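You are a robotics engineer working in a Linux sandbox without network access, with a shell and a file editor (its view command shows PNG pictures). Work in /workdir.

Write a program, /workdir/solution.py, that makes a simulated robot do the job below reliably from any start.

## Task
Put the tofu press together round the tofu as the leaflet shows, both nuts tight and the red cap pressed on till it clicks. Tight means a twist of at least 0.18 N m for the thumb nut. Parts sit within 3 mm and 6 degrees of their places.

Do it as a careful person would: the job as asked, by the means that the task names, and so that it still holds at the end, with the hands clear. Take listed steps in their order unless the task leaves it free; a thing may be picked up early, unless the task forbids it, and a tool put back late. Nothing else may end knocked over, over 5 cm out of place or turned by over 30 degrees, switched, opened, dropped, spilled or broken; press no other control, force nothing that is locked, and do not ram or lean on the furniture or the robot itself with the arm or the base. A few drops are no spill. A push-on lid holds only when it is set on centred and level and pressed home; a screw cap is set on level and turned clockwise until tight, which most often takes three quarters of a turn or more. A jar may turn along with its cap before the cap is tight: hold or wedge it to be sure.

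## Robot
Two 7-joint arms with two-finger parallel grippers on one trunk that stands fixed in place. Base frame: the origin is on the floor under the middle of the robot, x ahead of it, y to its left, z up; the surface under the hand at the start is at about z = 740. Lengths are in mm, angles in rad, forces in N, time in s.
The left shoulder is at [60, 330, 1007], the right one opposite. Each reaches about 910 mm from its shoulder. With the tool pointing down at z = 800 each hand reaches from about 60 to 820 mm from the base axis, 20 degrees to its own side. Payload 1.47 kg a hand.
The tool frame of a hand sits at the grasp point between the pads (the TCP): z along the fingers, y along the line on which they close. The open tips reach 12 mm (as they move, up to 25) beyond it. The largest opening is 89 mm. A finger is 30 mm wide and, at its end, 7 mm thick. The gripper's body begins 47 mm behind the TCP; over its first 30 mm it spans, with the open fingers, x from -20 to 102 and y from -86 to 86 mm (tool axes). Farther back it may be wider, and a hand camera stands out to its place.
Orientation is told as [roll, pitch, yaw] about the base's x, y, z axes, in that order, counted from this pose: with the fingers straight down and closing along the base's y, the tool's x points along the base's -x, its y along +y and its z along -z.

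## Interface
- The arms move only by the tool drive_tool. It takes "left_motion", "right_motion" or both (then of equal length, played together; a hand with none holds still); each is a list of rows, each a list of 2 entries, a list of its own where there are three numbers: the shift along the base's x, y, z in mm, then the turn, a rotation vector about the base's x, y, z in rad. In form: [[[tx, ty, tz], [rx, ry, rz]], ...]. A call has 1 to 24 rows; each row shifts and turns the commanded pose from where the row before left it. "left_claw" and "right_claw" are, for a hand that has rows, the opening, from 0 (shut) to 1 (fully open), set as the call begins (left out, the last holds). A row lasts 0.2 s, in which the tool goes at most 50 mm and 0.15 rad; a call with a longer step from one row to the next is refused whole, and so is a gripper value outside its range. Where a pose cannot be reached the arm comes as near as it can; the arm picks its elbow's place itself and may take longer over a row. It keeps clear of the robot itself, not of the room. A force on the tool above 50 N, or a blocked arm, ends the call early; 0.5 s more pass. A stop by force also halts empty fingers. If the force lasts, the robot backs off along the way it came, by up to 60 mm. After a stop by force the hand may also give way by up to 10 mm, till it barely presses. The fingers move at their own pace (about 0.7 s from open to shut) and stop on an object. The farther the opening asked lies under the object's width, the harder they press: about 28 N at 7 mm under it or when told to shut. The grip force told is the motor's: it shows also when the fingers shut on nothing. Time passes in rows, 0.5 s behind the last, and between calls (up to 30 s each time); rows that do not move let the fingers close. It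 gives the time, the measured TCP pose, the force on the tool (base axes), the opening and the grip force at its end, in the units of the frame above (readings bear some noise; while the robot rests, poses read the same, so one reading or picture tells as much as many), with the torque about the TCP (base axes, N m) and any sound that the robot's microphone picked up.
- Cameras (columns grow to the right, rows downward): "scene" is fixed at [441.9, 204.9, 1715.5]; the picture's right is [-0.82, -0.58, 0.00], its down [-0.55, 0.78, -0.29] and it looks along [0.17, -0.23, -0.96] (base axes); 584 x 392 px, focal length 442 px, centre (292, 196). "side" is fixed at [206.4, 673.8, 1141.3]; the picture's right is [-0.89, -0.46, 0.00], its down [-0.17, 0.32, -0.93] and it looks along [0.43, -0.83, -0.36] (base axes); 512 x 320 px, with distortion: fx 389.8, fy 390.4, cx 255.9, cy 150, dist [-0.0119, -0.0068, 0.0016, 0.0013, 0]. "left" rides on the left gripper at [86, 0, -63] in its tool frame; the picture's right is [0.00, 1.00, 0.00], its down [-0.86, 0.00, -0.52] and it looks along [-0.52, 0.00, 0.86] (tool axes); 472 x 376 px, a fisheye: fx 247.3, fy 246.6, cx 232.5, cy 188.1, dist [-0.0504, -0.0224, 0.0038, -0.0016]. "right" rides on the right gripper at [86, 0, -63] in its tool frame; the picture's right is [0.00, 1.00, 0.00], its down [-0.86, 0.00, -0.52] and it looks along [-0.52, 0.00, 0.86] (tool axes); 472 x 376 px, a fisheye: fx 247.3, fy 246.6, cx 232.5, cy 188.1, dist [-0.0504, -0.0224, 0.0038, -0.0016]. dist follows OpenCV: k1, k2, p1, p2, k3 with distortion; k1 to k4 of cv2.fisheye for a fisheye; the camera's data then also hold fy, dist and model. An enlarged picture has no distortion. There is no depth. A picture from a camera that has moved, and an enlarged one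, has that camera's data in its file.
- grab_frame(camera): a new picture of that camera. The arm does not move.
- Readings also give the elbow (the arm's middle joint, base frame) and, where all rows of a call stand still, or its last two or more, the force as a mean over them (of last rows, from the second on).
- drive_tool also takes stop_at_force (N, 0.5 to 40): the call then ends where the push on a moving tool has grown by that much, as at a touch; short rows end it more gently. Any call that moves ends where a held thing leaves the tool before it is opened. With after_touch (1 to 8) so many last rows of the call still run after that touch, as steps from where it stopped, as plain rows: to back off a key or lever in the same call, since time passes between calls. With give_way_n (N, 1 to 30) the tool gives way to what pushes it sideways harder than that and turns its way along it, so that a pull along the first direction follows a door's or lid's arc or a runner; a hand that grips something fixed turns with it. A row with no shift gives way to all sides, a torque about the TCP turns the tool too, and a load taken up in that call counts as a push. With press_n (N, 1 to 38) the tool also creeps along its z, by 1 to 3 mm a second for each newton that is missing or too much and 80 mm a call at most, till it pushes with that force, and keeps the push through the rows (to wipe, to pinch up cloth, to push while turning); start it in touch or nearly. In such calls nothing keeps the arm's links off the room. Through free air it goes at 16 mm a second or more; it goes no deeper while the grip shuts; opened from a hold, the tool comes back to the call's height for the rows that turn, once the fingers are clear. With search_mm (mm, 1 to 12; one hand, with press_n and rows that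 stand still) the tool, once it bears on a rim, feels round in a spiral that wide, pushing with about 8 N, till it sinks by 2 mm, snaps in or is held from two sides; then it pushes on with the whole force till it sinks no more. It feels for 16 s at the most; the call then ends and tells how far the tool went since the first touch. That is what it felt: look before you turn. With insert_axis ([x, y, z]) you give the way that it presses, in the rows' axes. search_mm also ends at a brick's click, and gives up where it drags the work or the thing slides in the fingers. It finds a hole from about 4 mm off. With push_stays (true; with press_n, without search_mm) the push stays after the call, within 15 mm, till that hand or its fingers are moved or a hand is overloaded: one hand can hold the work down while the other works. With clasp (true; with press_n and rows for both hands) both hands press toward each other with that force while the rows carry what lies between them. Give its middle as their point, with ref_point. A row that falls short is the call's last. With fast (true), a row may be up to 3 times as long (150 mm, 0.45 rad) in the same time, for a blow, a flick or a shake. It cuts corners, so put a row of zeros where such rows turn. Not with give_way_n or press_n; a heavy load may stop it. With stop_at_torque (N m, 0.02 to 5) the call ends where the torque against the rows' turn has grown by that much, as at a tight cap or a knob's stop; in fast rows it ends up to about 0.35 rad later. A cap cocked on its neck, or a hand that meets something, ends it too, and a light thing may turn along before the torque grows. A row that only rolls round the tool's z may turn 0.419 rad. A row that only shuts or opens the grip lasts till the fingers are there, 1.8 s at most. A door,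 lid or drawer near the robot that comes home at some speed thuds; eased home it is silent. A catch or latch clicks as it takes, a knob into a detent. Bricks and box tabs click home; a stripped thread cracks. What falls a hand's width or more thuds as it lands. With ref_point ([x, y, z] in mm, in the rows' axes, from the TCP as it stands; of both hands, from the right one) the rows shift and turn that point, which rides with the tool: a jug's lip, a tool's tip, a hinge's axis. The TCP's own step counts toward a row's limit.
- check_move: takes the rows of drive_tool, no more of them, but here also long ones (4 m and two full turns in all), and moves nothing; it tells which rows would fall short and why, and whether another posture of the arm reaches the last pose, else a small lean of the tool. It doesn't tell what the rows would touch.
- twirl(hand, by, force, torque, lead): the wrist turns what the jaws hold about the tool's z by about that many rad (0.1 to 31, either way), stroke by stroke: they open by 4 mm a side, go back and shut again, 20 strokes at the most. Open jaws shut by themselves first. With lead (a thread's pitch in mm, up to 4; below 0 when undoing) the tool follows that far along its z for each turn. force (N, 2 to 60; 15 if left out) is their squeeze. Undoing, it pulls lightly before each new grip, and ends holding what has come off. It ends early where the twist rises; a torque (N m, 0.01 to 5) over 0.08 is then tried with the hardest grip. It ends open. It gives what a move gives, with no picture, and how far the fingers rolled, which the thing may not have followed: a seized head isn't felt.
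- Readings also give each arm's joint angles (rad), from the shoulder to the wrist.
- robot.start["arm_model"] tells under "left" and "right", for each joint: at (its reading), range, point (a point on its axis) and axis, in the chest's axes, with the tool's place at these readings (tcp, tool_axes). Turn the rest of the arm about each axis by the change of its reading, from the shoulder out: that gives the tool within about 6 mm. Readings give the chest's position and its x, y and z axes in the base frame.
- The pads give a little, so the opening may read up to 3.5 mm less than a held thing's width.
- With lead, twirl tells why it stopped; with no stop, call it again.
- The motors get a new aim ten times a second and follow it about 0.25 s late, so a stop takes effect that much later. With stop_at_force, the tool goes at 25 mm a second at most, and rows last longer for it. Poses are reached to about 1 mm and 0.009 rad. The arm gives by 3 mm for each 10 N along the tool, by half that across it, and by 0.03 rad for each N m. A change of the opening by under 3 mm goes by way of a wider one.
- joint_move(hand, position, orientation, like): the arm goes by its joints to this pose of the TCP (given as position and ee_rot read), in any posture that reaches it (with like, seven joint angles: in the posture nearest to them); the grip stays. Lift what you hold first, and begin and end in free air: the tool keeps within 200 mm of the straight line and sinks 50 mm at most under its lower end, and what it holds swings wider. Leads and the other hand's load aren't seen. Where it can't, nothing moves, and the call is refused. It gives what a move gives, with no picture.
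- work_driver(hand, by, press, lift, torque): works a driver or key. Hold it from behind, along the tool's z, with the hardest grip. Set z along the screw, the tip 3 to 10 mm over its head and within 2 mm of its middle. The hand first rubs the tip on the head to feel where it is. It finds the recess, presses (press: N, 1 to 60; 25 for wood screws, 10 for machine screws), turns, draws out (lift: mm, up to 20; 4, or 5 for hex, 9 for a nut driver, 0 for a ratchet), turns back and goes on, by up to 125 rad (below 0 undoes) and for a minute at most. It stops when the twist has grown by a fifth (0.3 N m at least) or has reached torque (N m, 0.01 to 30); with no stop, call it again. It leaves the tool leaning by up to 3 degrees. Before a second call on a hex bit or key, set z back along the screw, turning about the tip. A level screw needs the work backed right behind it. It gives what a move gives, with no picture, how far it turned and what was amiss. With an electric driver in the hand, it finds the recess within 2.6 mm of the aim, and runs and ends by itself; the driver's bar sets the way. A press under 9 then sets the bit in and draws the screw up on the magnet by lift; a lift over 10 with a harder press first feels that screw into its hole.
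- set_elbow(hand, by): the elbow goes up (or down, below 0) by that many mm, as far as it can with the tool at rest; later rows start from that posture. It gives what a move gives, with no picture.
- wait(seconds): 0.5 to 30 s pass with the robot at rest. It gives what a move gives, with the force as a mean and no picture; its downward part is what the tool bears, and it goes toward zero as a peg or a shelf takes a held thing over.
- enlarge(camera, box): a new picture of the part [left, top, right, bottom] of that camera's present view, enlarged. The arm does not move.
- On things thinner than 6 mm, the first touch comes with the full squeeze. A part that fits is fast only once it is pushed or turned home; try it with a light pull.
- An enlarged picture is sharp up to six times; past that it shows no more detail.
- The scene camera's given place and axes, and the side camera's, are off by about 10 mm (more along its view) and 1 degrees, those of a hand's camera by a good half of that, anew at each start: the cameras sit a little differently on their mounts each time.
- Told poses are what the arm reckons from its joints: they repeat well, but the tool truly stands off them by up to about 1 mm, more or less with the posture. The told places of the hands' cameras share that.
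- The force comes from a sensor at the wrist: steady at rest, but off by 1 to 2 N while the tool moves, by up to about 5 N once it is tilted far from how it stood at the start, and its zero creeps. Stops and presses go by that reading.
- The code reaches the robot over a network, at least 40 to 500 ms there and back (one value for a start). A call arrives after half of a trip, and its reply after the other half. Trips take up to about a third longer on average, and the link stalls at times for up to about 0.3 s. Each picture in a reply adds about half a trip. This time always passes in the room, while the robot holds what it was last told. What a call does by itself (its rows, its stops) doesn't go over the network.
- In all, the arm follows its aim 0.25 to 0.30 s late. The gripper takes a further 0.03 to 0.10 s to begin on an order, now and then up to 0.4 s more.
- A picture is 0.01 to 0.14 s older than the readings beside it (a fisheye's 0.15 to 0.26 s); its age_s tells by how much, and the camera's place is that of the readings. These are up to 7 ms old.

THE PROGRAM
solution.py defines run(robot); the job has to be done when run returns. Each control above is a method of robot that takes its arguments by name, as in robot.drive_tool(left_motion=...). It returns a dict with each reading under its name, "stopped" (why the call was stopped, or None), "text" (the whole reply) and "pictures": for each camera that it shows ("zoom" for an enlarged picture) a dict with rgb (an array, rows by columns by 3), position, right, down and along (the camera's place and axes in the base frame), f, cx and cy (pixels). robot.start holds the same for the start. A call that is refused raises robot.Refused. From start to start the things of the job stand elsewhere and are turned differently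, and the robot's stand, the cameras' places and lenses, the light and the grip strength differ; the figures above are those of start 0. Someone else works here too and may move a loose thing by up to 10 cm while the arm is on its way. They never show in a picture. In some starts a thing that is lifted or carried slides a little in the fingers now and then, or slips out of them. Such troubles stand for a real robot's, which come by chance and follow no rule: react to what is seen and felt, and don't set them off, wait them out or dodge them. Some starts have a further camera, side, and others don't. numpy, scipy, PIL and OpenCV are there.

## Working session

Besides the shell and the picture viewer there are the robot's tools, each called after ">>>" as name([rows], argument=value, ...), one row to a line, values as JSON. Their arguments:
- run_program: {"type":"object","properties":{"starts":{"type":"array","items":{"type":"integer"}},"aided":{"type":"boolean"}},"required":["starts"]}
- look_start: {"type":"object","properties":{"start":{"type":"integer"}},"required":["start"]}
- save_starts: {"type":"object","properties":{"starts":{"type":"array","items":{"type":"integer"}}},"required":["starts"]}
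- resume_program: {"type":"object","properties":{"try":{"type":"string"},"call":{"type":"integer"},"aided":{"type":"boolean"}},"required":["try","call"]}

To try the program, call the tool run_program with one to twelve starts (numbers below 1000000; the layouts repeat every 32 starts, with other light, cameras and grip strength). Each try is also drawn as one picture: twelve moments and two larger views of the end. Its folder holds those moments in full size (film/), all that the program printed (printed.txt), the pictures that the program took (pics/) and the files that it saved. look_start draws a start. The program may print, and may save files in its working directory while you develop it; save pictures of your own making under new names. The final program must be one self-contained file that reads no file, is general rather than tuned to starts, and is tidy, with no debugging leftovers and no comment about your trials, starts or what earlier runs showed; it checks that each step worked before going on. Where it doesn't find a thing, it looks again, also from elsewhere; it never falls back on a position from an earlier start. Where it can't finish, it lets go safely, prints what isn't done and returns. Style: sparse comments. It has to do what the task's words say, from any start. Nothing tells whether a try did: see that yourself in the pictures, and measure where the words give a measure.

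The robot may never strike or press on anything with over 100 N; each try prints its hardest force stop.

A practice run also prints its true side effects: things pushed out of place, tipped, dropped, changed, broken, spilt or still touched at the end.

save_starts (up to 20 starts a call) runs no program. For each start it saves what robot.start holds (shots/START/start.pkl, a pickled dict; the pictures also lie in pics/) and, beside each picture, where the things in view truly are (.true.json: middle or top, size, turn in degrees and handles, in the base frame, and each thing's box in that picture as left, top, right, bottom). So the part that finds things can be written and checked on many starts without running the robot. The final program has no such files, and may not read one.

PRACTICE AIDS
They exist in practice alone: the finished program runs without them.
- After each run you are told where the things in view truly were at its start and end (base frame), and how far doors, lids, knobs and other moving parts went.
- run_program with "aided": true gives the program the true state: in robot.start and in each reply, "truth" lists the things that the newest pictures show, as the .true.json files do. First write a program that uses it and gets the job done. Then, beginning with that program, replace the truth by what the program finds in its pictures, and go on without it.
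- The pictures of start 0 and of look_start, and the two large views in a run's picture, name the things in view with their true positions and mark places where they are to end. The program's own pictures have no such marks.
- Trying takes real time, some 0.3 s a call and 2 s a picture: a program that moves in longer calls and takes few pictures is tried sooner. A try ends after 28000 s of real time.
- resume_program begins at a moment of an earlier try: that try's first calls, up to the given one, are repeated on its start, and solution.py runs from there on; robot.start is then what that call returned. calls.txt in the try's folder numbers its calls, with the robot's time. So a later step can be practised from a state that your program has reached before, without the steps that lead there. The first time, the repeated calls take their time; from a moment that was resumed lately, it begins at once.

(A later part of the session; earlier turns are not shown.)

```bash
cd /workdir && head -60 runs/033_start162/trace.txt | cut -c1-260; cat runs/033_start162/printed.txt | head -40
```

```text
[0 0s] -- clear_hands real 0 cpu 0
[1 2s]   . l set_elbow [0. 0. 0.] {'by': 200} [460.0, 271.7, 1003.1] F [0.0, -0.1, 0.0] M 0.0 w 88.8 0.0 j7 -2.817 el [ 0.9  -0.31 -0.67  2.18 -0.21  1.22]  left hand out of reach, approached as far as the arm can: row 1
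[2 4s]   . l 8 [-112.1   89.9    0.3]  [347.6, 361.7, 1003.3] F [-0.2, 0.1, -0.1] M 0.0 w 88.8 0.1 j7 -2.026 el [ 0.5  -0.75 -0.47  2.5  -0.32  1.35] 
[3 5s]   . l set_elbow [0. 0. 0.] {'by': 200} [348.1, 361.6, 1003.3] F [-0.1, 0.2, 0.0] M 0.0 w 88.8 0.0 j7 -2.262 el [ 0.07 -0.66 -0.14  2.51 -0.09  1.29]  left hand out of reach, approached as far as the arm can: row 1
[4 7s]   . l 6 [-48.3  38.5   3.6]  [299.9, 399.6, 1006.7] F [0.0, 0.1, 0.0] M 0.0 w 88.8 0.1 j7 -2.012 el [-0.08 -0.82 -0.15  2.58 -0.11  1.38] 
[5 9s]   . r 7 [ -71.4 -131.5  -44.3]  [370.7, -268.4, 1006.7] F [0.0, 0.1, 0.1] M 0.0 w 88.8 0.0 j7 -2.07 el [ 0.7  -0.61 -0.41  2.43 -0.24  1.29] 
[6 10s]   . r set_elbow [0. 0. 0.] {'by': 200} [370.7, -268.2, 1006.2] F [-0.3, 0.1, 0.0] M -0.01 w 88.8 0.1 j7 -2.15 el [ 0.54 -0.58 -0.28  2.43 -0.16  1.27]  right hand out of reach, approached as far as the arm can: row 1
[7 12s]   . r 3 [-42.3 -79.1   0.7]  [327.9, -347.1, 1007.4] F [-0.4, 0.3, 0.1] M -0.01 w 88.8 0.0 j7 -1.951 el [ 0.34 -0.79 -0.31  2.54 -0.21  1.36] 
[8 13s]   . r set_elbow [0. 0. 0.] {'by': 200} [328.2, -347.2, 1007.4] F [-0.4, -0.3, 0.0] M -0.01 w 88.8 0.0 j7 -2.059 el [ 0.16 -0.75 -0.17  2.55 -0.12  1.34]  right hand out of reach, approached as far as the arm can: row 1
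[9 14s]   . r 5 [-28.4 -52.7  -0.5]  [300.1, -399.4, 1007.4] F [-0.1, 0.0, 0.2] M 0.0 w 88.8 0.0 j7 -1.951 el [ 0.03 -0.84 -0.23  2.58 -0.17  1.39] 
[9 14s] -- search base real 21 cpu 0
[10 14s] look scene v001
[11 14s] look scene v002
[11 14s]    fit base 0.61 [691.8 131.7 743.3] 90.6 [ 0.3 -1. ] d [-2.5 -0.1  3.3] err [ 6.1 34.5  3.7] -178.4 tilt 1/0
[11 14s]    fit base 0.63 [691.5 131.8 743.7] 90.6 [ 1.1 -1.2] d [-0.3  0.   0.4] err [ 6.9 34.3  4.1] -178.4 tilt 2/0
[11 14s]    fit base 0.96 [691.9 131.8 743.1] -89.4 [-0.3 -1.3] d [ 0.1  0.1 -0.1] err [ 5.5 34.3  3.6] 1.6 tilt 1/0
[11 14s]    fit leaflet 1.00 [871.6 137.3 746.2] 0.2 [-49.7  -2. ] d [15.8 -8.2  6.2] 
[11 14s] -- calibrate left real 30 cpu 2
[12 18s]   . l 5 [ 76.7 -61.4 -66.7]  [376.7, 337.7, 940.5] F [-0.1, 0.2, -0.1] M 0.0 w 88.8 0.1 j7 -2.005 el [ 0.07 -0.5  -0.09  2.58 -0.05  1.06] 
[13 21s]   . l 9 [ 229.8 -183.9   -0.5]  [607.0, 154.0, 939.8] F [-0.2, 0.3, -0.1] M 0.0 w 88.8 0.0 j7 -2.204 el [ 0.26  0.37  0.07  1.64 -0.03  1.13] 
[14 22s]   . l 5 [ 50.6 -41.1   0.2]  [657.3, 113.4, 939.5] F [0.0, 0.1, 0.0] M 0.0 w 88.8 0.1 j7 -2.265 el [ 0.28  0.61  0.09  1.28 -0.06  1.26] 
[15 22s] look left v003
[15 22s]    fit base 0.56 [693.2  98.6 737.2] 89.7 [-0.1 -0.4] d [-1.8 -1.7 -2.8] err [ 7.1  2.2 -2.3] -179.3 tilt 0/0
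[15 22s]    fit base 0.56 [693.2  98.6 737.2] 89.7 [-0.1 -0.5] d [ 0. -0. -0.] err [ 7.1  2.1 -2.3] -179.3 tilt 0/0
[15 22s]    fit base 0.92 [693.2  98.6 737.1] -90.3 [-0.3 -0.6] d [ 0.  -0.  -0.1] err [ 6.8  1.9 -2.4] 0.7 tilt 1/0
[16 27s]   . l 13 [ 38.5 -21.4   0.5]  [695.9, 91.9, 940.8] F [0.1, 0.3, 0.0] M -0.01 w 88.8 0.1 j7 -1.162 el [ 0.4   0.84 -0.08  0.88  0.06  1.42] 
[17 27s] look left v004
[17 27s]    fit base 0.93 [688.  104.5 737.5] -90.3 [ 0.3 -0.6] d [ 2.5  4.9 -2.5] err [ 2.3  7.7 -2. ] 0.7 tilt 1/0
[17 27s]    fit base 0.93 [688.  104.5 737.5] -90.3 [ 0.3 -0.7] d [-0.   0.  -0.1] err [ 2.3  7.7 -2. ] 0.7 tilt 1/0
[17 27s]    fit base 0.51 [688.  104.5 737.4] 89.7 [ 0.1 -0.6] d [-0.   0.  -0.1] err [ 2.1  7.7 -2.1] -179.3 tilt 1/0
[18 31s]   . l 13 [20.3 31.  -0.8]  [717.1, 122.7, 939.4] F [0.2, 0.2, -0.1] M 0.0 w 88.8 0.1 j7 -0.101 el [ 0.4   0.93 -0.24  0.76  0.19  1.48] 
[19 31s] look left v005
[19 31s]    fit base 0.96 [679.8 101.9 736.9] -90.4 [ 0.7 -0.2] d [ 0.1 -2.4 -3.1] err [-5.4  5.7 -2.6] 0.6 tilt 1/0
[20 35s]   . l 13 [ 3.4 38.1  0.6]  [720.4, 160.3, 940.4] F [0.1, 0.0, 0.1] M -0.01 w 88.8 0.1 j7 0.944 el [ 0.43  0.89 -0.4   0.84  0.3   1.46] 
[21 35s] look left v006
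[21 35s]    fit base 0.90 [679.5  94.2 737.9] -90.3 [0.1 0.2] d [-0.6  1.3 -2.1] err [-6.3 -1.6 -1.6] 0.7 tilt 0/0
[21 35s]    fit base 0.91 [679.5  94.1 737.9] -90.3 [0.1 0.2] d [-0. -0. -0.] err [-6.3 -1.6 -1.6] 0.7 tilt 0/0
[21 35s]    fit base 0.55 [679.5  94.1 737.8] 89.7 [0.4 0.1] d [-0. -0. -0.] err [-6.  -1.7 -1.7] -179.3 tilt 0/0
[22 38s]   . l set_elbow [0. 0. 0.] {'by': 200} [720.4, 160.2, 940.7] F [0.2, 0.0, 0.2] M -0.01 w 88.8 0.0 j7 1.011 el [ 0.33  0.87 -0.17  0.85  0.13  1.44]  left hand out of reach, approached as far as the arm can: row 1
[23 41s]   . l 13 [-42.6   8.8  -0.7]  [678.2, 169.3, 939.9] F [0.2, 0.0, -0.1] M 0.0 w 88.8 0.1 j7 2.108 el [ 0.46  0.64 -0.31  1.26  0.19  1.27] 
[24 41s] look left v007
[24 41s]    fit base 0.55 [686.1  90.  737.9] 89.7 [-0.2 -0. ] d [-2.9 -7.4 -2.1] err [-0.2 -6.  -1.6] -179.3 tilt 0/0
[24 41s]    fit base 0.58 [686.   90.1 738.1] 89.7 [ 0.1 -0.1] d [-0.1  0.   0.2] err [ 0.1 -6.  -1.4] -179.3 tilt 0/0
[24 41s]    fit base 0.91 [686.1  90.1 737.8] -90.3 [-0.2  0. ] d [ 0.   0.  -0.1] err [-0.1 -5.9 -1.7] 0.7 tilt 0/0
[25 45s]   . l 10 [-262.   159.8    0. ]  [416.0, 330.1, 938.8] F [-0.3, 0.2, 0.0] M 0.0 w 88.8 0.1 j7 2.368 el [ 0.43 -0.39 -0.4   2.48 -0.17  1.02] 
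[26 47s]   . l 8 [-116.2   70.    68.1]  [300.2, 400.0, 1007.4] F [0.1, 0.0, 0.0] M 0.0 w 88.8 0.0 j7 2.391 el [ 0.26 -0.89 -0.38  2.57 -0.3   1.43] 
[27 47s] look scene v008
[28 47s] look scene v009
[28 47s]    fit base 0.95 [692.1 131.7 742.8] -89.4 [-0.5 -1.3] d [-2.  -1.4  2.8] err [ 5.5 34.2  3.3] 1.6 tilt 1/0
[29 47s] look scene v010
[29 47s]    fit leaflet 0.79 [869.1  98.1 745.1] 1.9 [-49.6  -3.4] d [17.3  4.2  5.1] 
[29 47s]    fit dish 0.63 [693.3 311.5 740. ] 93.5 [-0.  0.] d [-1.3  0.6  0. ] 
[30 47s] look scene v011
[30 47s]    fit cap 0.95 [ 373.8 -112.5  739.4] -2.1 [0.2 0.2] d [ 2.9 -1.3 -0.6] err [ 0.8 -1.4 -0.6] -2.1 tilt 0/0
[31 47s] look scene v012
[31 47s]    fit grid 1.00 [507.2  45.2 743.6] 90.5 [ 0.2 -0. ] d [-1.1  0.6  3.6] err [0.2 0.2 3.6] 0.5 tilt 0/0
[32 47s] look scene v013
[32 47s]    fit tofu 0.99 [729.9 458.9 742.6] 158.2 [0.2 0.1] d [-0.9 -2.   2.6] err [-3.   0.9  2.6] 0.2 tilt 0/0
[33 47s] look scene v014
[33 47s]    fit mould 1.00 [ 707.5 -195.4  742.2] 83.8 [0.2 0.2] d [-1.   2.1  2.2] err [1.6 1.8 2.2] 0.8 tilt 0/0
Setback: too few views of the base agree.
The press is put together.
calls 443 pictures 108 sim 784 real 1662 cpu 108
```

```bash
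cd /workdir && grep -n -i "setback\|calibrate" runs/033_start162/trace.txt | cut -c1-200; awk '/calibrate right/{f=1} f{print; n++} n>70{exit}' runs/033_start162/trace.txt | cut -c1-220
```

```text
18:[11 14s] -- calibrate left real 30 cpu 2
220:[134 233s] -- calibrate right real 586 cpu 59
258:[148 262s] !! SETBACK too few views of the base agree
287:[170 305s] -- calibrate right real 739 cpu 68
[134 233s] -- calibrate right real 586 cpu 59
[135 234s]   . r 4 [ 36.1  57.3 -67.4]  [336.3, -342.8, 939.8] F [0.0, 0.3, 0.1] M 0.01 w 88.8 0.0 j7 -1.925 el [ 0.14 -0.68 -0.17  2.7  -0.12  1.12] 
[136 237s]   . r 4 [ 72.1 115.4   0.2]  [408.5, -228.1, 940.0] F [0.0, -0.2, 0.2] M 0.0 w 88.8 0.0 j7 -1.943 el [ 0.35 -0.33 -0.06  2.46 -0.02  1.01] 
[137 239s]   . r 9 [162.5 258.6   0. ]  [570.5, 31.0, 939.8] F [0.3, 0.2, 0.6] M 0.0 w 88.8 0.0 j7 -2.168 el [ 0.53  0.57  0.12  1.34 -0.07  1.24] 
[138 241s]   . r 5 [36.6 56.8  0.2]  [607.7, 87.9, 940.1] F [0.1, 0.0, 0.3] M 0.0 w 88.8 0.2 j7 -2.265 el [ 0.59  0.91  0.15  0.78 -0.12  1.46] 
[139 241s] look right v045
[139 241s]    fit base 0.54 [666.3 102.1 739.4] 81.5 [0.3 0.3] d [ 3.6 -5.2 -0.6] err [-3.4  5.5 -0.1] 179.5 tilt 0/0
[139 241s]    fit base 0.59 [666.1 102.4 740. ] 81.5 [0.5 0.2] d [-0.2  0.3  0.6] err [-3.4  5.7  0.5] 179.5 tilt 0/0
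[139 241s]    fit base 0.93 [667.7  99.2 733. ] -98.3 [-0.1 -0.3] d [ 1.4 -2.9 -6.4] err [-2.4  1.9 -6.5] -0.3 tilt 0/0
[140 246s]   . r 13 [-3.5  5.4 -0.1]  [603.7, 94.2, 939.9] F [0.2, 0.2, 0.2] M -0.01 w 88.8 0.0 j7 -1.143 el [ 0.67  0.92 -0.01  0.75  0.    1.47] 
[141 246s] look right v046
[141 246s]    fit base 0.59 [673.7 125.  734.5] 81.7 [ 0.5 -0.2] d [ 4.8 10.8 -5.5] err [ 4.3 27.8 -5. ] 179.7 tilt 1/0
[141 246s]    fit base 0.62 [674.1 127.1 734. ] 81.7 [-0.1 -0.2] d [ 0.4  2.1 -0.5] err [ 4.  29.9 -5.5] 179.7 tilt 0/0
[141 246s]    fit base 0.54 [673.3 122.5 734.4] -98.3 [ 0.5 -0.2] d [-0.4 -2.6 -0.1] err [ 3.9 25.2 -5.1] -0.3 tilt 1/0
[141 246s]    fit base 0.72 [675.2 131.6 732.8] 81.7 [-1.8 -0.1] d [ 1.   4.4 -1.2] err [ 3.  34.5 -6.7] 179.7 tilt 2/0
[141 246s]    fit base 0.56 [673.4 122.7 734.3] -98.3 [ 0.3 -0.2] d [-0.7 -4.4  0.3] err [ 3.7 25.5 -5.2] -0.3 tilt 0/0
[141 246s]    fit base 0.73 [675.2 131.7 732.6] 81.7 [-2.   0.1] d [ 0.   0.1 -0.1] err [ 2.9 34.7 -6.9] 179.7 tilt 2/0
[141 246s]    fit base 0.54 [675.3 131.7 732.3] -98.2 [-2.8 -0.1] d [ 0.2  0.1 -0.5] err [ 2.  34.6 -7.3] -0.2 tilt 3/0
[142 252s]   . r 13 [ 19.8 -26.7   0.1]  [624.1, 67.0, 940.3] F [-0.1, -0.2, 0.2] M 0.0 w 88.8 0.0 j7 -0.082 el [ 0.68  0.92 -0.16  0.76  0.13  1.47] 
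[143 252s] look right v047
[143 252s]    fit base 0.52 [677.5 125.4 733.3] 81.6 [ 0.2 -0.3] d [ 2.3 -6.2 -6.7] err [ 7.7 28.1 -6.2] 179.6 tilt 0/0
[143 252s]    fit base 0.55 [677.3 125.2 733.2] 81.6 [ 0.7 -0.5] d [-0.1 -0.3 -0.1] err [ 8.2 27.6 -6.4] 179.6 tilt 1/0
[143 252s]    fit base 0.63 [677.1 122.2 733.6] -98.4 [-0.1 -0.4] d [-0.4 -3.2  0.3] err [ 6.9 24.8 -5.9] -0.4 tilt 0/0
[143 252s]    fit base 0.66 [676.9 120.9 733.6] -98.4 [-0.2 -0.3] d [-0.2 -1.3 -0. ] err [ 6.7 23.6 -5.9] -0.4 tilt 0/0
[143 252s]    fit base 0.53 [676.8 121.2 733. ] 81.7 [ 0.3 -0.2] d [-0.3 -1.  -0.6] err [ 7.2 23.9 -6.5] 179.7 tilt 0/0
[143 252s]    fit base 0.68 [676.7 121.6 733. ] -98.3 [ 1.5 -0.5] d [-0.3  0.7 -0.5] err [ 8.4 24.1 -6.5] -0.3 tilt 2/0
[143 252s]    fit base 0.54 [675.4 111.8 733.1] 81.7 [ 0.4 -0.3] d [-1.5 -9.1 -0.4] err [ 5.8 14.4 -6.4] 179.7 tilt 0/0
[144 257s]   . r 13 [ 18.  -27.7  -0.3]  [642.3, 38.9, 940.0] F [0.1, 0.0, 0.2] M 0.01 w 88.8 0.0 j7 0.97 el [ 0.69  0.93 -0.32  0.75  0.26  1.48] 
[145 257s] look right v048
[145 257s]    fit base 0.92 [673.2  95.1 732.8] -98.3 [-0.1  0.1] d [-0.2  7.8 -7.2] err [ 3.  -1.8 -6.7] -0.3 tilt 0/0
[145 257s]    fit base 0.93 [673.2  95.1 732.8] -98.3 [-0.1  0.1] d [-0. -0. -0.] err [ 3.  -1.8 -6.7] -0.3 tilt 0/0
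[145 257s]    fit base 0.69 [673.2  95.1 732.9] 81.8 [-0.   0.3] d [0.  0.1 0.1] err [ 3.2 -1.5 -6.6] 179.8 tilt 0/0
[146 259s]   . r set_elbow [0. 0. 0.] {'by': 200} [642.3, 38.9, 940.0] F [-0.3, 0.0, 0.1] M 0.01 w 88.8 0.1 j7 0.97 el [ 0.69  0.93 -0.32  0.75  0.26  1.48]  right hand out of reach, approached as far as the arm can: row
[147 262s]   . r 13 [-0.4  3.6  0. ]  [642.2, 42.4, 940.3] F [-0.1, 0.0, 0.2] M 0.0 w 88.8 0.1 j7 2.096 el [ 0.73  0.98 -0.45  0.69  0.37  1.53] 
[148 262s] look right v049
[148 262s]    fit base 0.89 [668.9  94.5 733.5] -98.2 [0.2 0.1] d [ 1.7  8.6 -6.5] err [-0.9 -2.5 -6. ] -0.2 tilt 0/0
[148 262s]    fit base 0.88 [668.9  94.5 733.5] -98.2 [0.2 0.1] d [-0.  0. -0.] err [-0.9 -2.4 -6. ] -0.2 tilt 0/0
[148 262s]    fit base 0.59 [668.8  94.5 733.6] 81.8 [0.6 0. ] d [-0.1  0.   0.1] err [-0.5 -2.5 -5.9] 179.8 tilt 1/0
[148 262s] !! SETBACK too few views of the base agree
[148 262s] -- clear_hands real 656 cpu 66
[149 265s]   . r set_elbow [0. 0. 0.] {'by': 200} [642.2, 42.4, 940.7] F [0.0, 0.2, 0.3] M 0.0 w 88.8 0.1 j7 2.131 el [ 0.68  0.96 -0.31  0.7   0.26  1.51]  right hand out of reach, approached as far as the arm can: row 
[150 266s]   . r set_elbow [0. 0. 0.] {'by': 200} [642.1, 42.3, 939.5] F [-0.1, 0.3, 0.2] M 0.01 w 88.8 0.0 j7 2.131 el [ 0.68  0.96 -0.31  0.7   0.26  1.51]  right hand out of reach, approached as far as the arm can: ro
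[151 270s]   . r 11 [-201.3 -260.1    0.8]  [442.1, -216.5, 941.7] F [0.0, 0.1, 0.2] M -0.01 w 88.8 0.1 j7 2.44 el [ 0.74 -0.23 -0.43  2.33 -0.11  1.02] 
[152 271s]   . r 4 [ -81.9 -105.3   -1.4]  [359.1, -321.6, 939.7] F [-0.2, -0.2, 0.4] M 0.01 w 88.8 0.0 j7 2.512 el [ 0.54 -0.64 -0.46  2.63 -0.3   1.12] 
[153 272s]   . r set_elbow [0. 0. 0.] {'by': 200} [359.8, -322.5, 939.9] F [0.0, 0.1, 0.3] M 0.01 w 88.8 0.1 j7 2.459 el [ 0.45 -0.61 -0.38  2.63 -0.24  1.1 ]  right hand out of reach, approached as far as the arm can: r
[154 274s]   . r set_elbow [0. 0. 0.] {'by': 200} [359.7, -322.7, 939.8] F [-0.4, 0.1, 0.5] M -0.01 w 88.8 0.1 j7 2.339 el [ 0.21 -0.58 -0.17  2.63 -0.11  1.08]  right hand out of reach, approached as far as the arm can:
[155 276s]   . r 7 [-59.9 -77.2  67.1]  [300.0, -400.2, 1006.6] F [0.0, 0.3, 0.0] M 0.01 w 88.8 0.2 j7 2.26 el [ 0.04 -0.84 -0.24  2.58 -0.18  1.39] 
[156 276s] look scene v050
[156 276s] == mount mould real 684 cpu 67
[156 276s] -- check_stack real 685 cpu 67
[157 279s]   . l 3 [0. 0. 0.] {'left_claw': 88.9} [299.9, 400.0, 1007.3] F [0.1, -0.1, 0.1] M -0.01 w 88.8 0.1 j7 -1.37 el [-0.23 -0.81 -0.03  2.59 -0.03  1.37] 
[158 281s]   . l 5 [ 71.6 -68.2 -67.3]  [371.8, 331.7, 940.3] F [0.0, 0.1, 0.1] M 0.0 w 88.8 0.1 j7 -1.487 el [-0.08 -0.52  0.07  2.6   0.04  1.07] 
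[159 283s]   . l 6 [ 142.9 -136.4   -0.3]  [514.6, 195.5, 939.5] F [-0.1, -0.4, 0.1] M 0.0 w 88.8 0.0 j7 -1.845 el [ 0.11  0.04  0.18  2.07 -0.01  1.03] 
[160 285s]   . l 8 [ 119.4 -113.9    0.5]  [634.2, 82.3, 940.0] F [0.1, 0.0, 0.2] M 0.0 w 88.8 0.1 j7 -2.213 el [ 0.21  0.57  0.27  1.35 -0.15  1.23] 
[161 285s] look left v051
[162 289s]   . l 16 [ 51.6 -20.6   0. ]  [686.0, 61.6, 940.5] F [0.0, -0.1, 0.1] M 0.0 w 88.8 0.1 j7 -0.764 el [ 0.4   0.85  0.02  0.87 -0.01  1.42] 
[163 289s] look left v052
[164 293s]   . l 16 [21.6 51.1 -0.5]  [707.4, 112.7, 940.1] F [0.0, 0.0, 0.2] M -0.01 w 88.8 0.0 j7 0.625 el [ 0.42  0.87 -0.22  0.84  0.17  1.44] 
[165 293s] look left v053
[166 298s]   . l 16 [-49.9  23.8  -0.1]  [657.2, 137.8, 939.4] F [-0.1, 0.0, 0.2] M 0.0 w 88.8 0.0 j7 2.046 el [ 0.65  0.62 -0.49  1.33  0.29  1.26] 
[167 298s] look left v054
[167 298s]    fit base 0.95 [670.1  98.6 740.1] -98.0 [ 0.1 -0.2] d [-0.1  0.1  0.1] err [0.2 1.4 0.6] 0.0 tilt 0/0
[167 298s]    fit tofu 0.96 [678.5  96.7 779.6] -98.2 [ 0.1 -0.2] d [ 0.4 -0.6 -0.4] err [ 0.5  1.7 -0.4] 0.8 tilt 0/0
[167 298s] -- take mould real 728 cpu 67
[168 300s]   . l set_elbow [0. 0. 0.] {'by': 200} [657.3, 137.8, 939.8] F [0.0, -0.1, 0.1] M 0.0 w 88.8 0.1 j7 2.119 el [ 0.5   0.58 -0.27  1.33  0.16  1.24]  left hand out of reach, approached as far as the arm can: row
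[169 302s]   . l 10 [-247.5  181.6   -0.4]  [409.1, 318.8, 938.7] F [0.1, 0.1, 0.1] M 0.0 w 88.8 0.0 j7 2.365 el [ 0.42 -0.4  -0.37  2.5  -0.16  1.03] 
[170 305s]   . l 8 [-109.3   81.3   68.2]  [300.2, 400.2, 1007.5] F [0.1, 0.0, 0.1] M 0.0 w 88.8 0.1 j7 2.37 el [ 0.24 -0.88 -0.37  2.57 -0.29  1.43] 
[170 305s] -- calibrate right real 739 cpu 68
[171 306s]   . r 4 [ 40.2  52.1 -66.6]  [339.5, -348.0, 939.3] F [-0.3, -0.3, 0.0] M 0.01 w 88.8 0.1 j7 2.307 el [ 0.14 -0.67 -0.18  2.69 -0.13  1.11] 
[172 308s]   . r 5 [101.3 130.1   0.7]  [441.3, -216.9, 940.5] F [0.2, 0.4, 0.1] M 0.0 w 88.8 0.0 j7 2.351 el [ 0.33 -0.21 -0.04  2.34 -0.01  1.  ] 
[173 311s]   . r 13 [200.5 259.5  -0.5]  [641.3, 41.3, 940.1] F [0.0, 0.2, 0.4] M 0.0 w 88.8 0.0 j7 2.241 el [ 0.53  0.93  0.09  0.73 -0.07  1.48] 
```

```bash
cd /workdir && cat src/e_table.py
```

```text
# ---------------------------------------------------------------- what lies where

@dataclass(eq=False)
class Thing:
    kind: Kind
    seat: np.ndarray = None     # its place on the base
    entry: float = 0.0          # how far over that place it may first touch
    pose: np.ndarray = None
    lost_at: np.ndarray = None
    mounted: bool = False
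    fast: bool = False          # it has clicked, or is screwed tight

    def lose(self):
        self.lost_at, self.pose, self.mounted = apply(self.pose, self.kind.body.centre), None, False

    def lies_plainly(self):
        """Whether it lies upright on the table, for all that is known."""
        if self.pose is None:
            return self.lost_at is None
        return tilt_of(self.pose) < 0.06 + abs(self.kind.lean) and self.pose[2, 3] < TABLE + 8


def differ(kind, a, b):
    """By how many millimetres and radians two poses of a thing differ."""
    change = inv(a) @ b
    return norm(change[:3, 3]), max(abs(wrap(yaw_of(change), kind.period)) * (kind.period >= PI), tilt_of(change))


class Table:
    def __init__(self, robot):
        self.arms = Arm(robot, "left"), Arm(robot, "right")
        self.scene = Camera(robot, "scene")
        self.leaflet, self.base, self.dish = Thing(LEAFLET), Thing(BASE), Thing(DISH)
        self.parts = [Thing(kind, flat(*place, height), entry) for kind, place, height, entry in (
            (CAP, SPOUT, 30, 10), (GRID, RECESS, 24, 6), (TOFU, RECESS, 40, 0), (MOULD, RECESS, 30, 46),
            (PLATE, RECESS, 76, 12), (BAR, RECESS, 111, 24), (NUT, POSTS[0], 127, 8), (NUT, POSTS[1], 127, 8))]

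    def standing(self, *without):
        without += tuple(arm.load for arm in self.arms)
        return [thing for thing in (self.leaflet, self.base, self.dish, *self.parts)
                if thing.pose is not None and thing not in without]

    def on_base(self):
        return [part for part in self.standing(self.leaflet, self.base, self.dish)
                if part.kind.body.lowest(part.pose) > TABLE + 20
                and norm(apply(inv(self.base.pose) @ part.pose, part.kind.body.centre)[:2] / (115, 72), np.inf) < 1]

    def on_seat(self, part):
        """Whether a part sits in its place; a cap or a nut may still have to be made fast."""
        seat = self.base.pose @ part.seat
        rise = np.clip(part.pose[2, 3] - seat[2, 3], 0, part.entry * (part.kind in (CAP, NUT)))
        shift, turn = differ(part.kind, raised(seat, rise), part.pose)
        return shift < 2.7 and turn < 4 * DEG

    def put(self, thing, pose):
        if thing is self.base and thing.pose is not None:
            for part in self.on_base():
                part.pose = pose @ inv(thing.pose) @ part.pose
        thing.pose, thing.lost_at = pose, None

    def pair_nuts(self):
        """Gives the left nut to the left stud."""
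        a, b = self.parts[-2:]
        if all(nut.pose is not None and nut.lies_plainly() for nut in (a, b)):
            if (a.pose - b.pose)[1, 3] * (self.base.pose @ (a.seat - b.seat))[1, 3] < 0:
                a.seat, b.seat = b.seat, a.seat

    def gap(self, body, pose, *without):
        return min((thing.kind.body.gap(body, inv(thing.pose) @ pose) for thing in self.standing(*without)), default=99)

    def neighbours(self, part, within):
        gaps = {other: other.kind.body.gap(part.kind.body, inv(other.pose) @ part.pose)
                for other in self.standing(part)}
        return sorted((other for other in gaps if gaps[other] < within), key=gaps.get)

    def room(self, arm, pose, width, *without):
        """Free space round hand and forearm. The fingers get by with a third as much."""
        fingers, rest = hand_bodies(round(width))
        if fingers.lowest(pose) < TABLE + 1:
            return 0
        wrist = arm.wrist(pose)
        forearm = wrist + np.outer((0, 70, 140), unit(arm.shoulder - wrist))
        return min(3 * self.gap(fingers, pose, *without), self.gap(rest, pose, *without),
                   rest.lowest(pose) - TABLE, wrist[2] - 70 - TABLE,
                   *(t.kind.body.distance(apply(inv(t.pose), forearm)) - 70 for t in self.standing(*without)))

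    def skyline(self, cell, margin):
        """A map of how high things stand, indexed by x / cell and (y + 1000) / cell."""
        heights = np.zeros((2000 // cell,) * 2, np.float32)
        boxes = [box for thing in self.standing() for box in apply(thing.pose, thing.kind.body.corners)]
        for box in sorted(boxes, key=lambda box: box[:, 2].max()):
            outline = ((box[:, 1::-1] + (1000, 0)) / cell).round().astype(np.int32)
            cv2.fillConvexPoly(heights, cv2.convexHull(outline), box[:, 2].max() - TABLE)
        return cv2.dilate(heights, cv2.getStructuringElement(cv2.MORPH_ELLIPSE, (2 * margin // cell + 1,) * 2))

    def look(self, camera, box=None):
        view = camera.look(box)
        for arm in self.arms:
            arm.mask(view, own=arm.camera is camera)
        return view

    def blockers(self, thing, guess=None):
        """(shape, pose) of all that may hide a thing. What is on the base goes along with a guess at its pose."""
        riding = self.on_base() if thing is self.base and thing.pose is not None else []
        return ([(other.kind.shape, guess @ inv(thing.pose) @ other.pose if other in riding else other.pose)
                 for other in self.standing(thing, self.dish, self.leaflet)]
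                + [(arm.load.kind.shape, arm.pose @ arm.held) for arm in self.arms if arm.load])

    def measure(self, views, thing, guesses, doubt=LYING):
        return fit(views, thing.kind.shape, guesses, doubt, blockers=self.blockers(thing, guesses[0]))

    def follow(self, views, thing, least=0.8):
        """Measures a thing anew if it shows about where it was."""
        share, pose = self.measure(views, thing, [thing.pose])
        if share > least:
            self.put(thing, pose)
        return share > least

    def candidates(self, view, thing):
        taken = [other.pose for other in self.standing(thing) if other.kind.colour is thing.kind.colour]
        poses = []
        for pose in spot(view, thing.kind, frame((0, 0, TABLE), (0, thing.kind.lean, 0))):
            if all(norm((pose - other)[:2, 3]) > 25 for other in poses + taken):
                poses.append(pose)
        if self.dish.pose is not None and thing in self.parts:
            poses = [raised(p, 4 * (DISH.body.distance(apply(inv(self.dish.pose), [p[:3, 3]])) < 3)) for p in poses]
        return poses[:3]

    def identify(self, view, thing, pose, doubt=LYING):
        """The exact pose of a thing that seems to be about there, or None if it is something else."""
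        share, pose = self.measure([view], thing, [pose], doubt)
        for enough in (0.93, 0.85, 0.8):
            if thing is self.base and share < enough:
                both_ways = [self.measure([view], thing, [pose @ flat(0, 0, 0, turn)], doubt) for turn in (0, PI)]
                share, pose = max(both_ways, key=lambda item: item[0])
        if thing.kind.colour is GREEN and slotted(view, pose) != (thing.kind is GRID):
            return None
        return pose if share > (0.72 if thing is self.base else 0.65) else None

    def find(self, views, thing):
        """Looks for a thing in a hand's pictures."""
        if thing.pose is not None and self.follow(views, thing):
            return True
        for pose in self.candidates(views[0], thing) if thing.lies_plainly() else []:
            pose = self.identify(views[0], thing, pose)
            if pose is not None:
                self.put(thing, pose)
                return True
        return thing.pose is not None and self.follow(views, thing, 0.65)

    def close_up(self, view, kind, pose):
        pixels = view.project(pose, np.vstack(kind.shape.corners))
        box = self.scene.square((pixels.min(0) + pixels.max(0)) / 2, 0.6 * np.ptp(pixels, axis=0).max())
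        return self.look(self.scene, box)

    def survey(self):
        """Brings all that the scene camera shows up to date. Gives the things that it saw."""
        view, seen = self.look(self.scene), []
        for thing in (self.base, self.leaflet, self.dish, *self.parts)[:None if self.scene.calibrated else 2]:
            if thing.mounted or any(thing is arm.load for arm in self.arms):
                continue
            if thing.lies_plainly() and self.find_from_afar(view, thing):
                seen.append(thing)
            if thing.pose is not None and thing is not self.dish and (thing in seen or thing is self.leaflet):
                view.cover(thing.pose, thing.kind.shape.corners, 2)
        return seen

    def find_from_afar(self, view, thing):
        guesses = self.candidates(view, thing)
        for guess in guesses if thing.pose is not None else []:
            turn = wrap(yaw_of(guess) - yaw_of(thing.pose), PI)
            if norm((guess - thing.pose)[:2, 3]) < 14 and (abs(turn) < 0.15 or thing.kind.period < PI):
                return True
        if thing.pose is not None and view.shows(view.project(thing.pose, thing.kind.body.points)).mean() < 0.8:
            return False
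        for guess in guesses:
            pose = self.identify_from_afar(view, thing, guess)
            if pose is not None:
                foot = view.on_level(view.project(pose, [(0, 0, 0)])[0], guess[2, 3])
                self.put(thing, flat(*foot, yaw_of(pose)) @ frame(rotvec=(0, thing.kind.lean, 0)))
                return True
        return False

    def identify_from_afar(self, view, thing, guess):
        if thing is self.dish:
            return fit([view], DISH.shape, [guess])[1]
        if thing is self.leaflet:
            share, pose = fit([view], LEAFLET.shape, [shifted(guess, (x, 0, 0)) for x in (-10, 0, 10)], AFAR)
            return pose if share > 0.5 else None
        return self.identify(self.close_up(view, thing.kind, guess), thing, guess, AFAR)

    def align_scene(self):
        """Corrects the scene camera's pose, so that it sees the base where a hand measured it."""
        view = self.look(self.scene)
        self.scene.calibrated = True
        for guess in self.candidates(view, self.base):
            guess = flat(*guess[:3, 3], yaw_of(self.base.pose))
            share, seen = fit([self.close_up(view, BASE, guess)], BASE.shape, [guess], AFAR)
            if share > 0.6:
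                self.scene.correction = inv(view.mount) @ self.base.pose @ inv(seen) @ view.mount
                self.leaflet.pose = None
                return

    def without_lookalikes(self, views, part):
        """The views, with the other things that could pass for this part left out of account."""
        views = list(views)
        for view, other in itertools.product(views, self.standing(part)):
            alike = other.kind.colour is part.kind.colour or (part.kind, other.kind) == (MOULD, BAR)
            if other is self.leaflet or alike and (other.fast or not other.mounted):
                view.cover(other.pose, other.kind.shape.corners, 2)
            elif other is self.base and part.kind is NUT:
                view.cover(other.pose, BASE.shape.corners[1:], 1)
        return views

    def patches(self, view, part):
        """Places where a picture shows a patch that could be this part, however it lies; the likeliest first."""
        view, = self.without_lookalikes([view], part)
        blobs = cv2.morphologyEx((colour_votes(view, part.kind) > 0).astype(np.uint8), cv2.MORPH_OPEN, np.ones((2, 2)))
        _, _, stats, middles = cv2.connectedComponentsWithStats(blobs)
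        face, found = np.ptp(part.kind.body.points, axis=0)[:2].prod(), []
        for area, middle in zip(stats[1:, 4], middles[1:]):
            place = view.on_level(middle, TABLE + 20)
            size = area / view.scale(place) ** 2 / face
            if 0.12 < size < 2.5 and 220 < place[0] < 1000 and abs(place[1]) < 650:
                strayed = 0 if part.lost_at is None else norm(place - part.lost_at)
                found.append((abs(math.log(size)) + strayed / 120, place))
        return [place for _, place in sorted(found, key=lambda item: item[0])][:3]

    def make_out(self, views, part, middle):
        """Finds how a part lies, whichever way up, from close views of it. Tells whether that worked."""
        kind, centre, blockers, found = part.kind, part.kind.body.centre, self.blockers(part), []
        views = self.without_lookalikes(views, part)
        guesses = [pose for score, pose in tumbles(views, kind, middle, blockers) if score > 0.3]
        twists = (PI, 0, 0), (PI / 2, 0, 0), (-PI / 2, 0, 0), (0, 0, kind.period / 2)
        guesses += [pose @ turned(np.eye(4), twist, centre) for pose in guesses[:3] for twist in twists]
        guesses += [flat(*middle, k * kind.period / 3) @ frame(rotvec=(over, 0, 0)) @ frame(-centre)
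                    for over in (0, PI) for k in range(3 * (kind.period < PI))]
        for guess in guesses:
            agree, pose = refine(views, kind.shape, guess, FALLEN, frame(apply(guess, centre)), blockers)
            afloat = abs(min(kind.body.lowest(pose) - TABLE, max(0, self.gap(kind.body, pose, part)))) > 3
            if agree.mean() > 0.68 + 0.15 * afloat:
                found.append(((agree.sum() - (~agree).sum()) / (1 + afloat), pose))
        if found:
            self.put(part, self.settled(part, max(found, key=lambda item: item[0])[1]))
        return bool(found)

    def settled(self, part, pose):
        """A measured pose, made level if it nearly is."""
        stance, pose = part.kind.stance(pose)
        up = (pose @ frame(rotvec=-np.radians(stance.turn)))[:3, 2]
        if up[2] > math.cos(0.02 + 1.5 / part.kind.body.radius):
            pose = turned(pose, np.cross(up, UP), apply(pose, part.kind.body.centre))
            gap = part.kind.body.lowest(pose) - TABLE
            pose = raised(pose, -gap * (gap < 2.5))
        return pose
```

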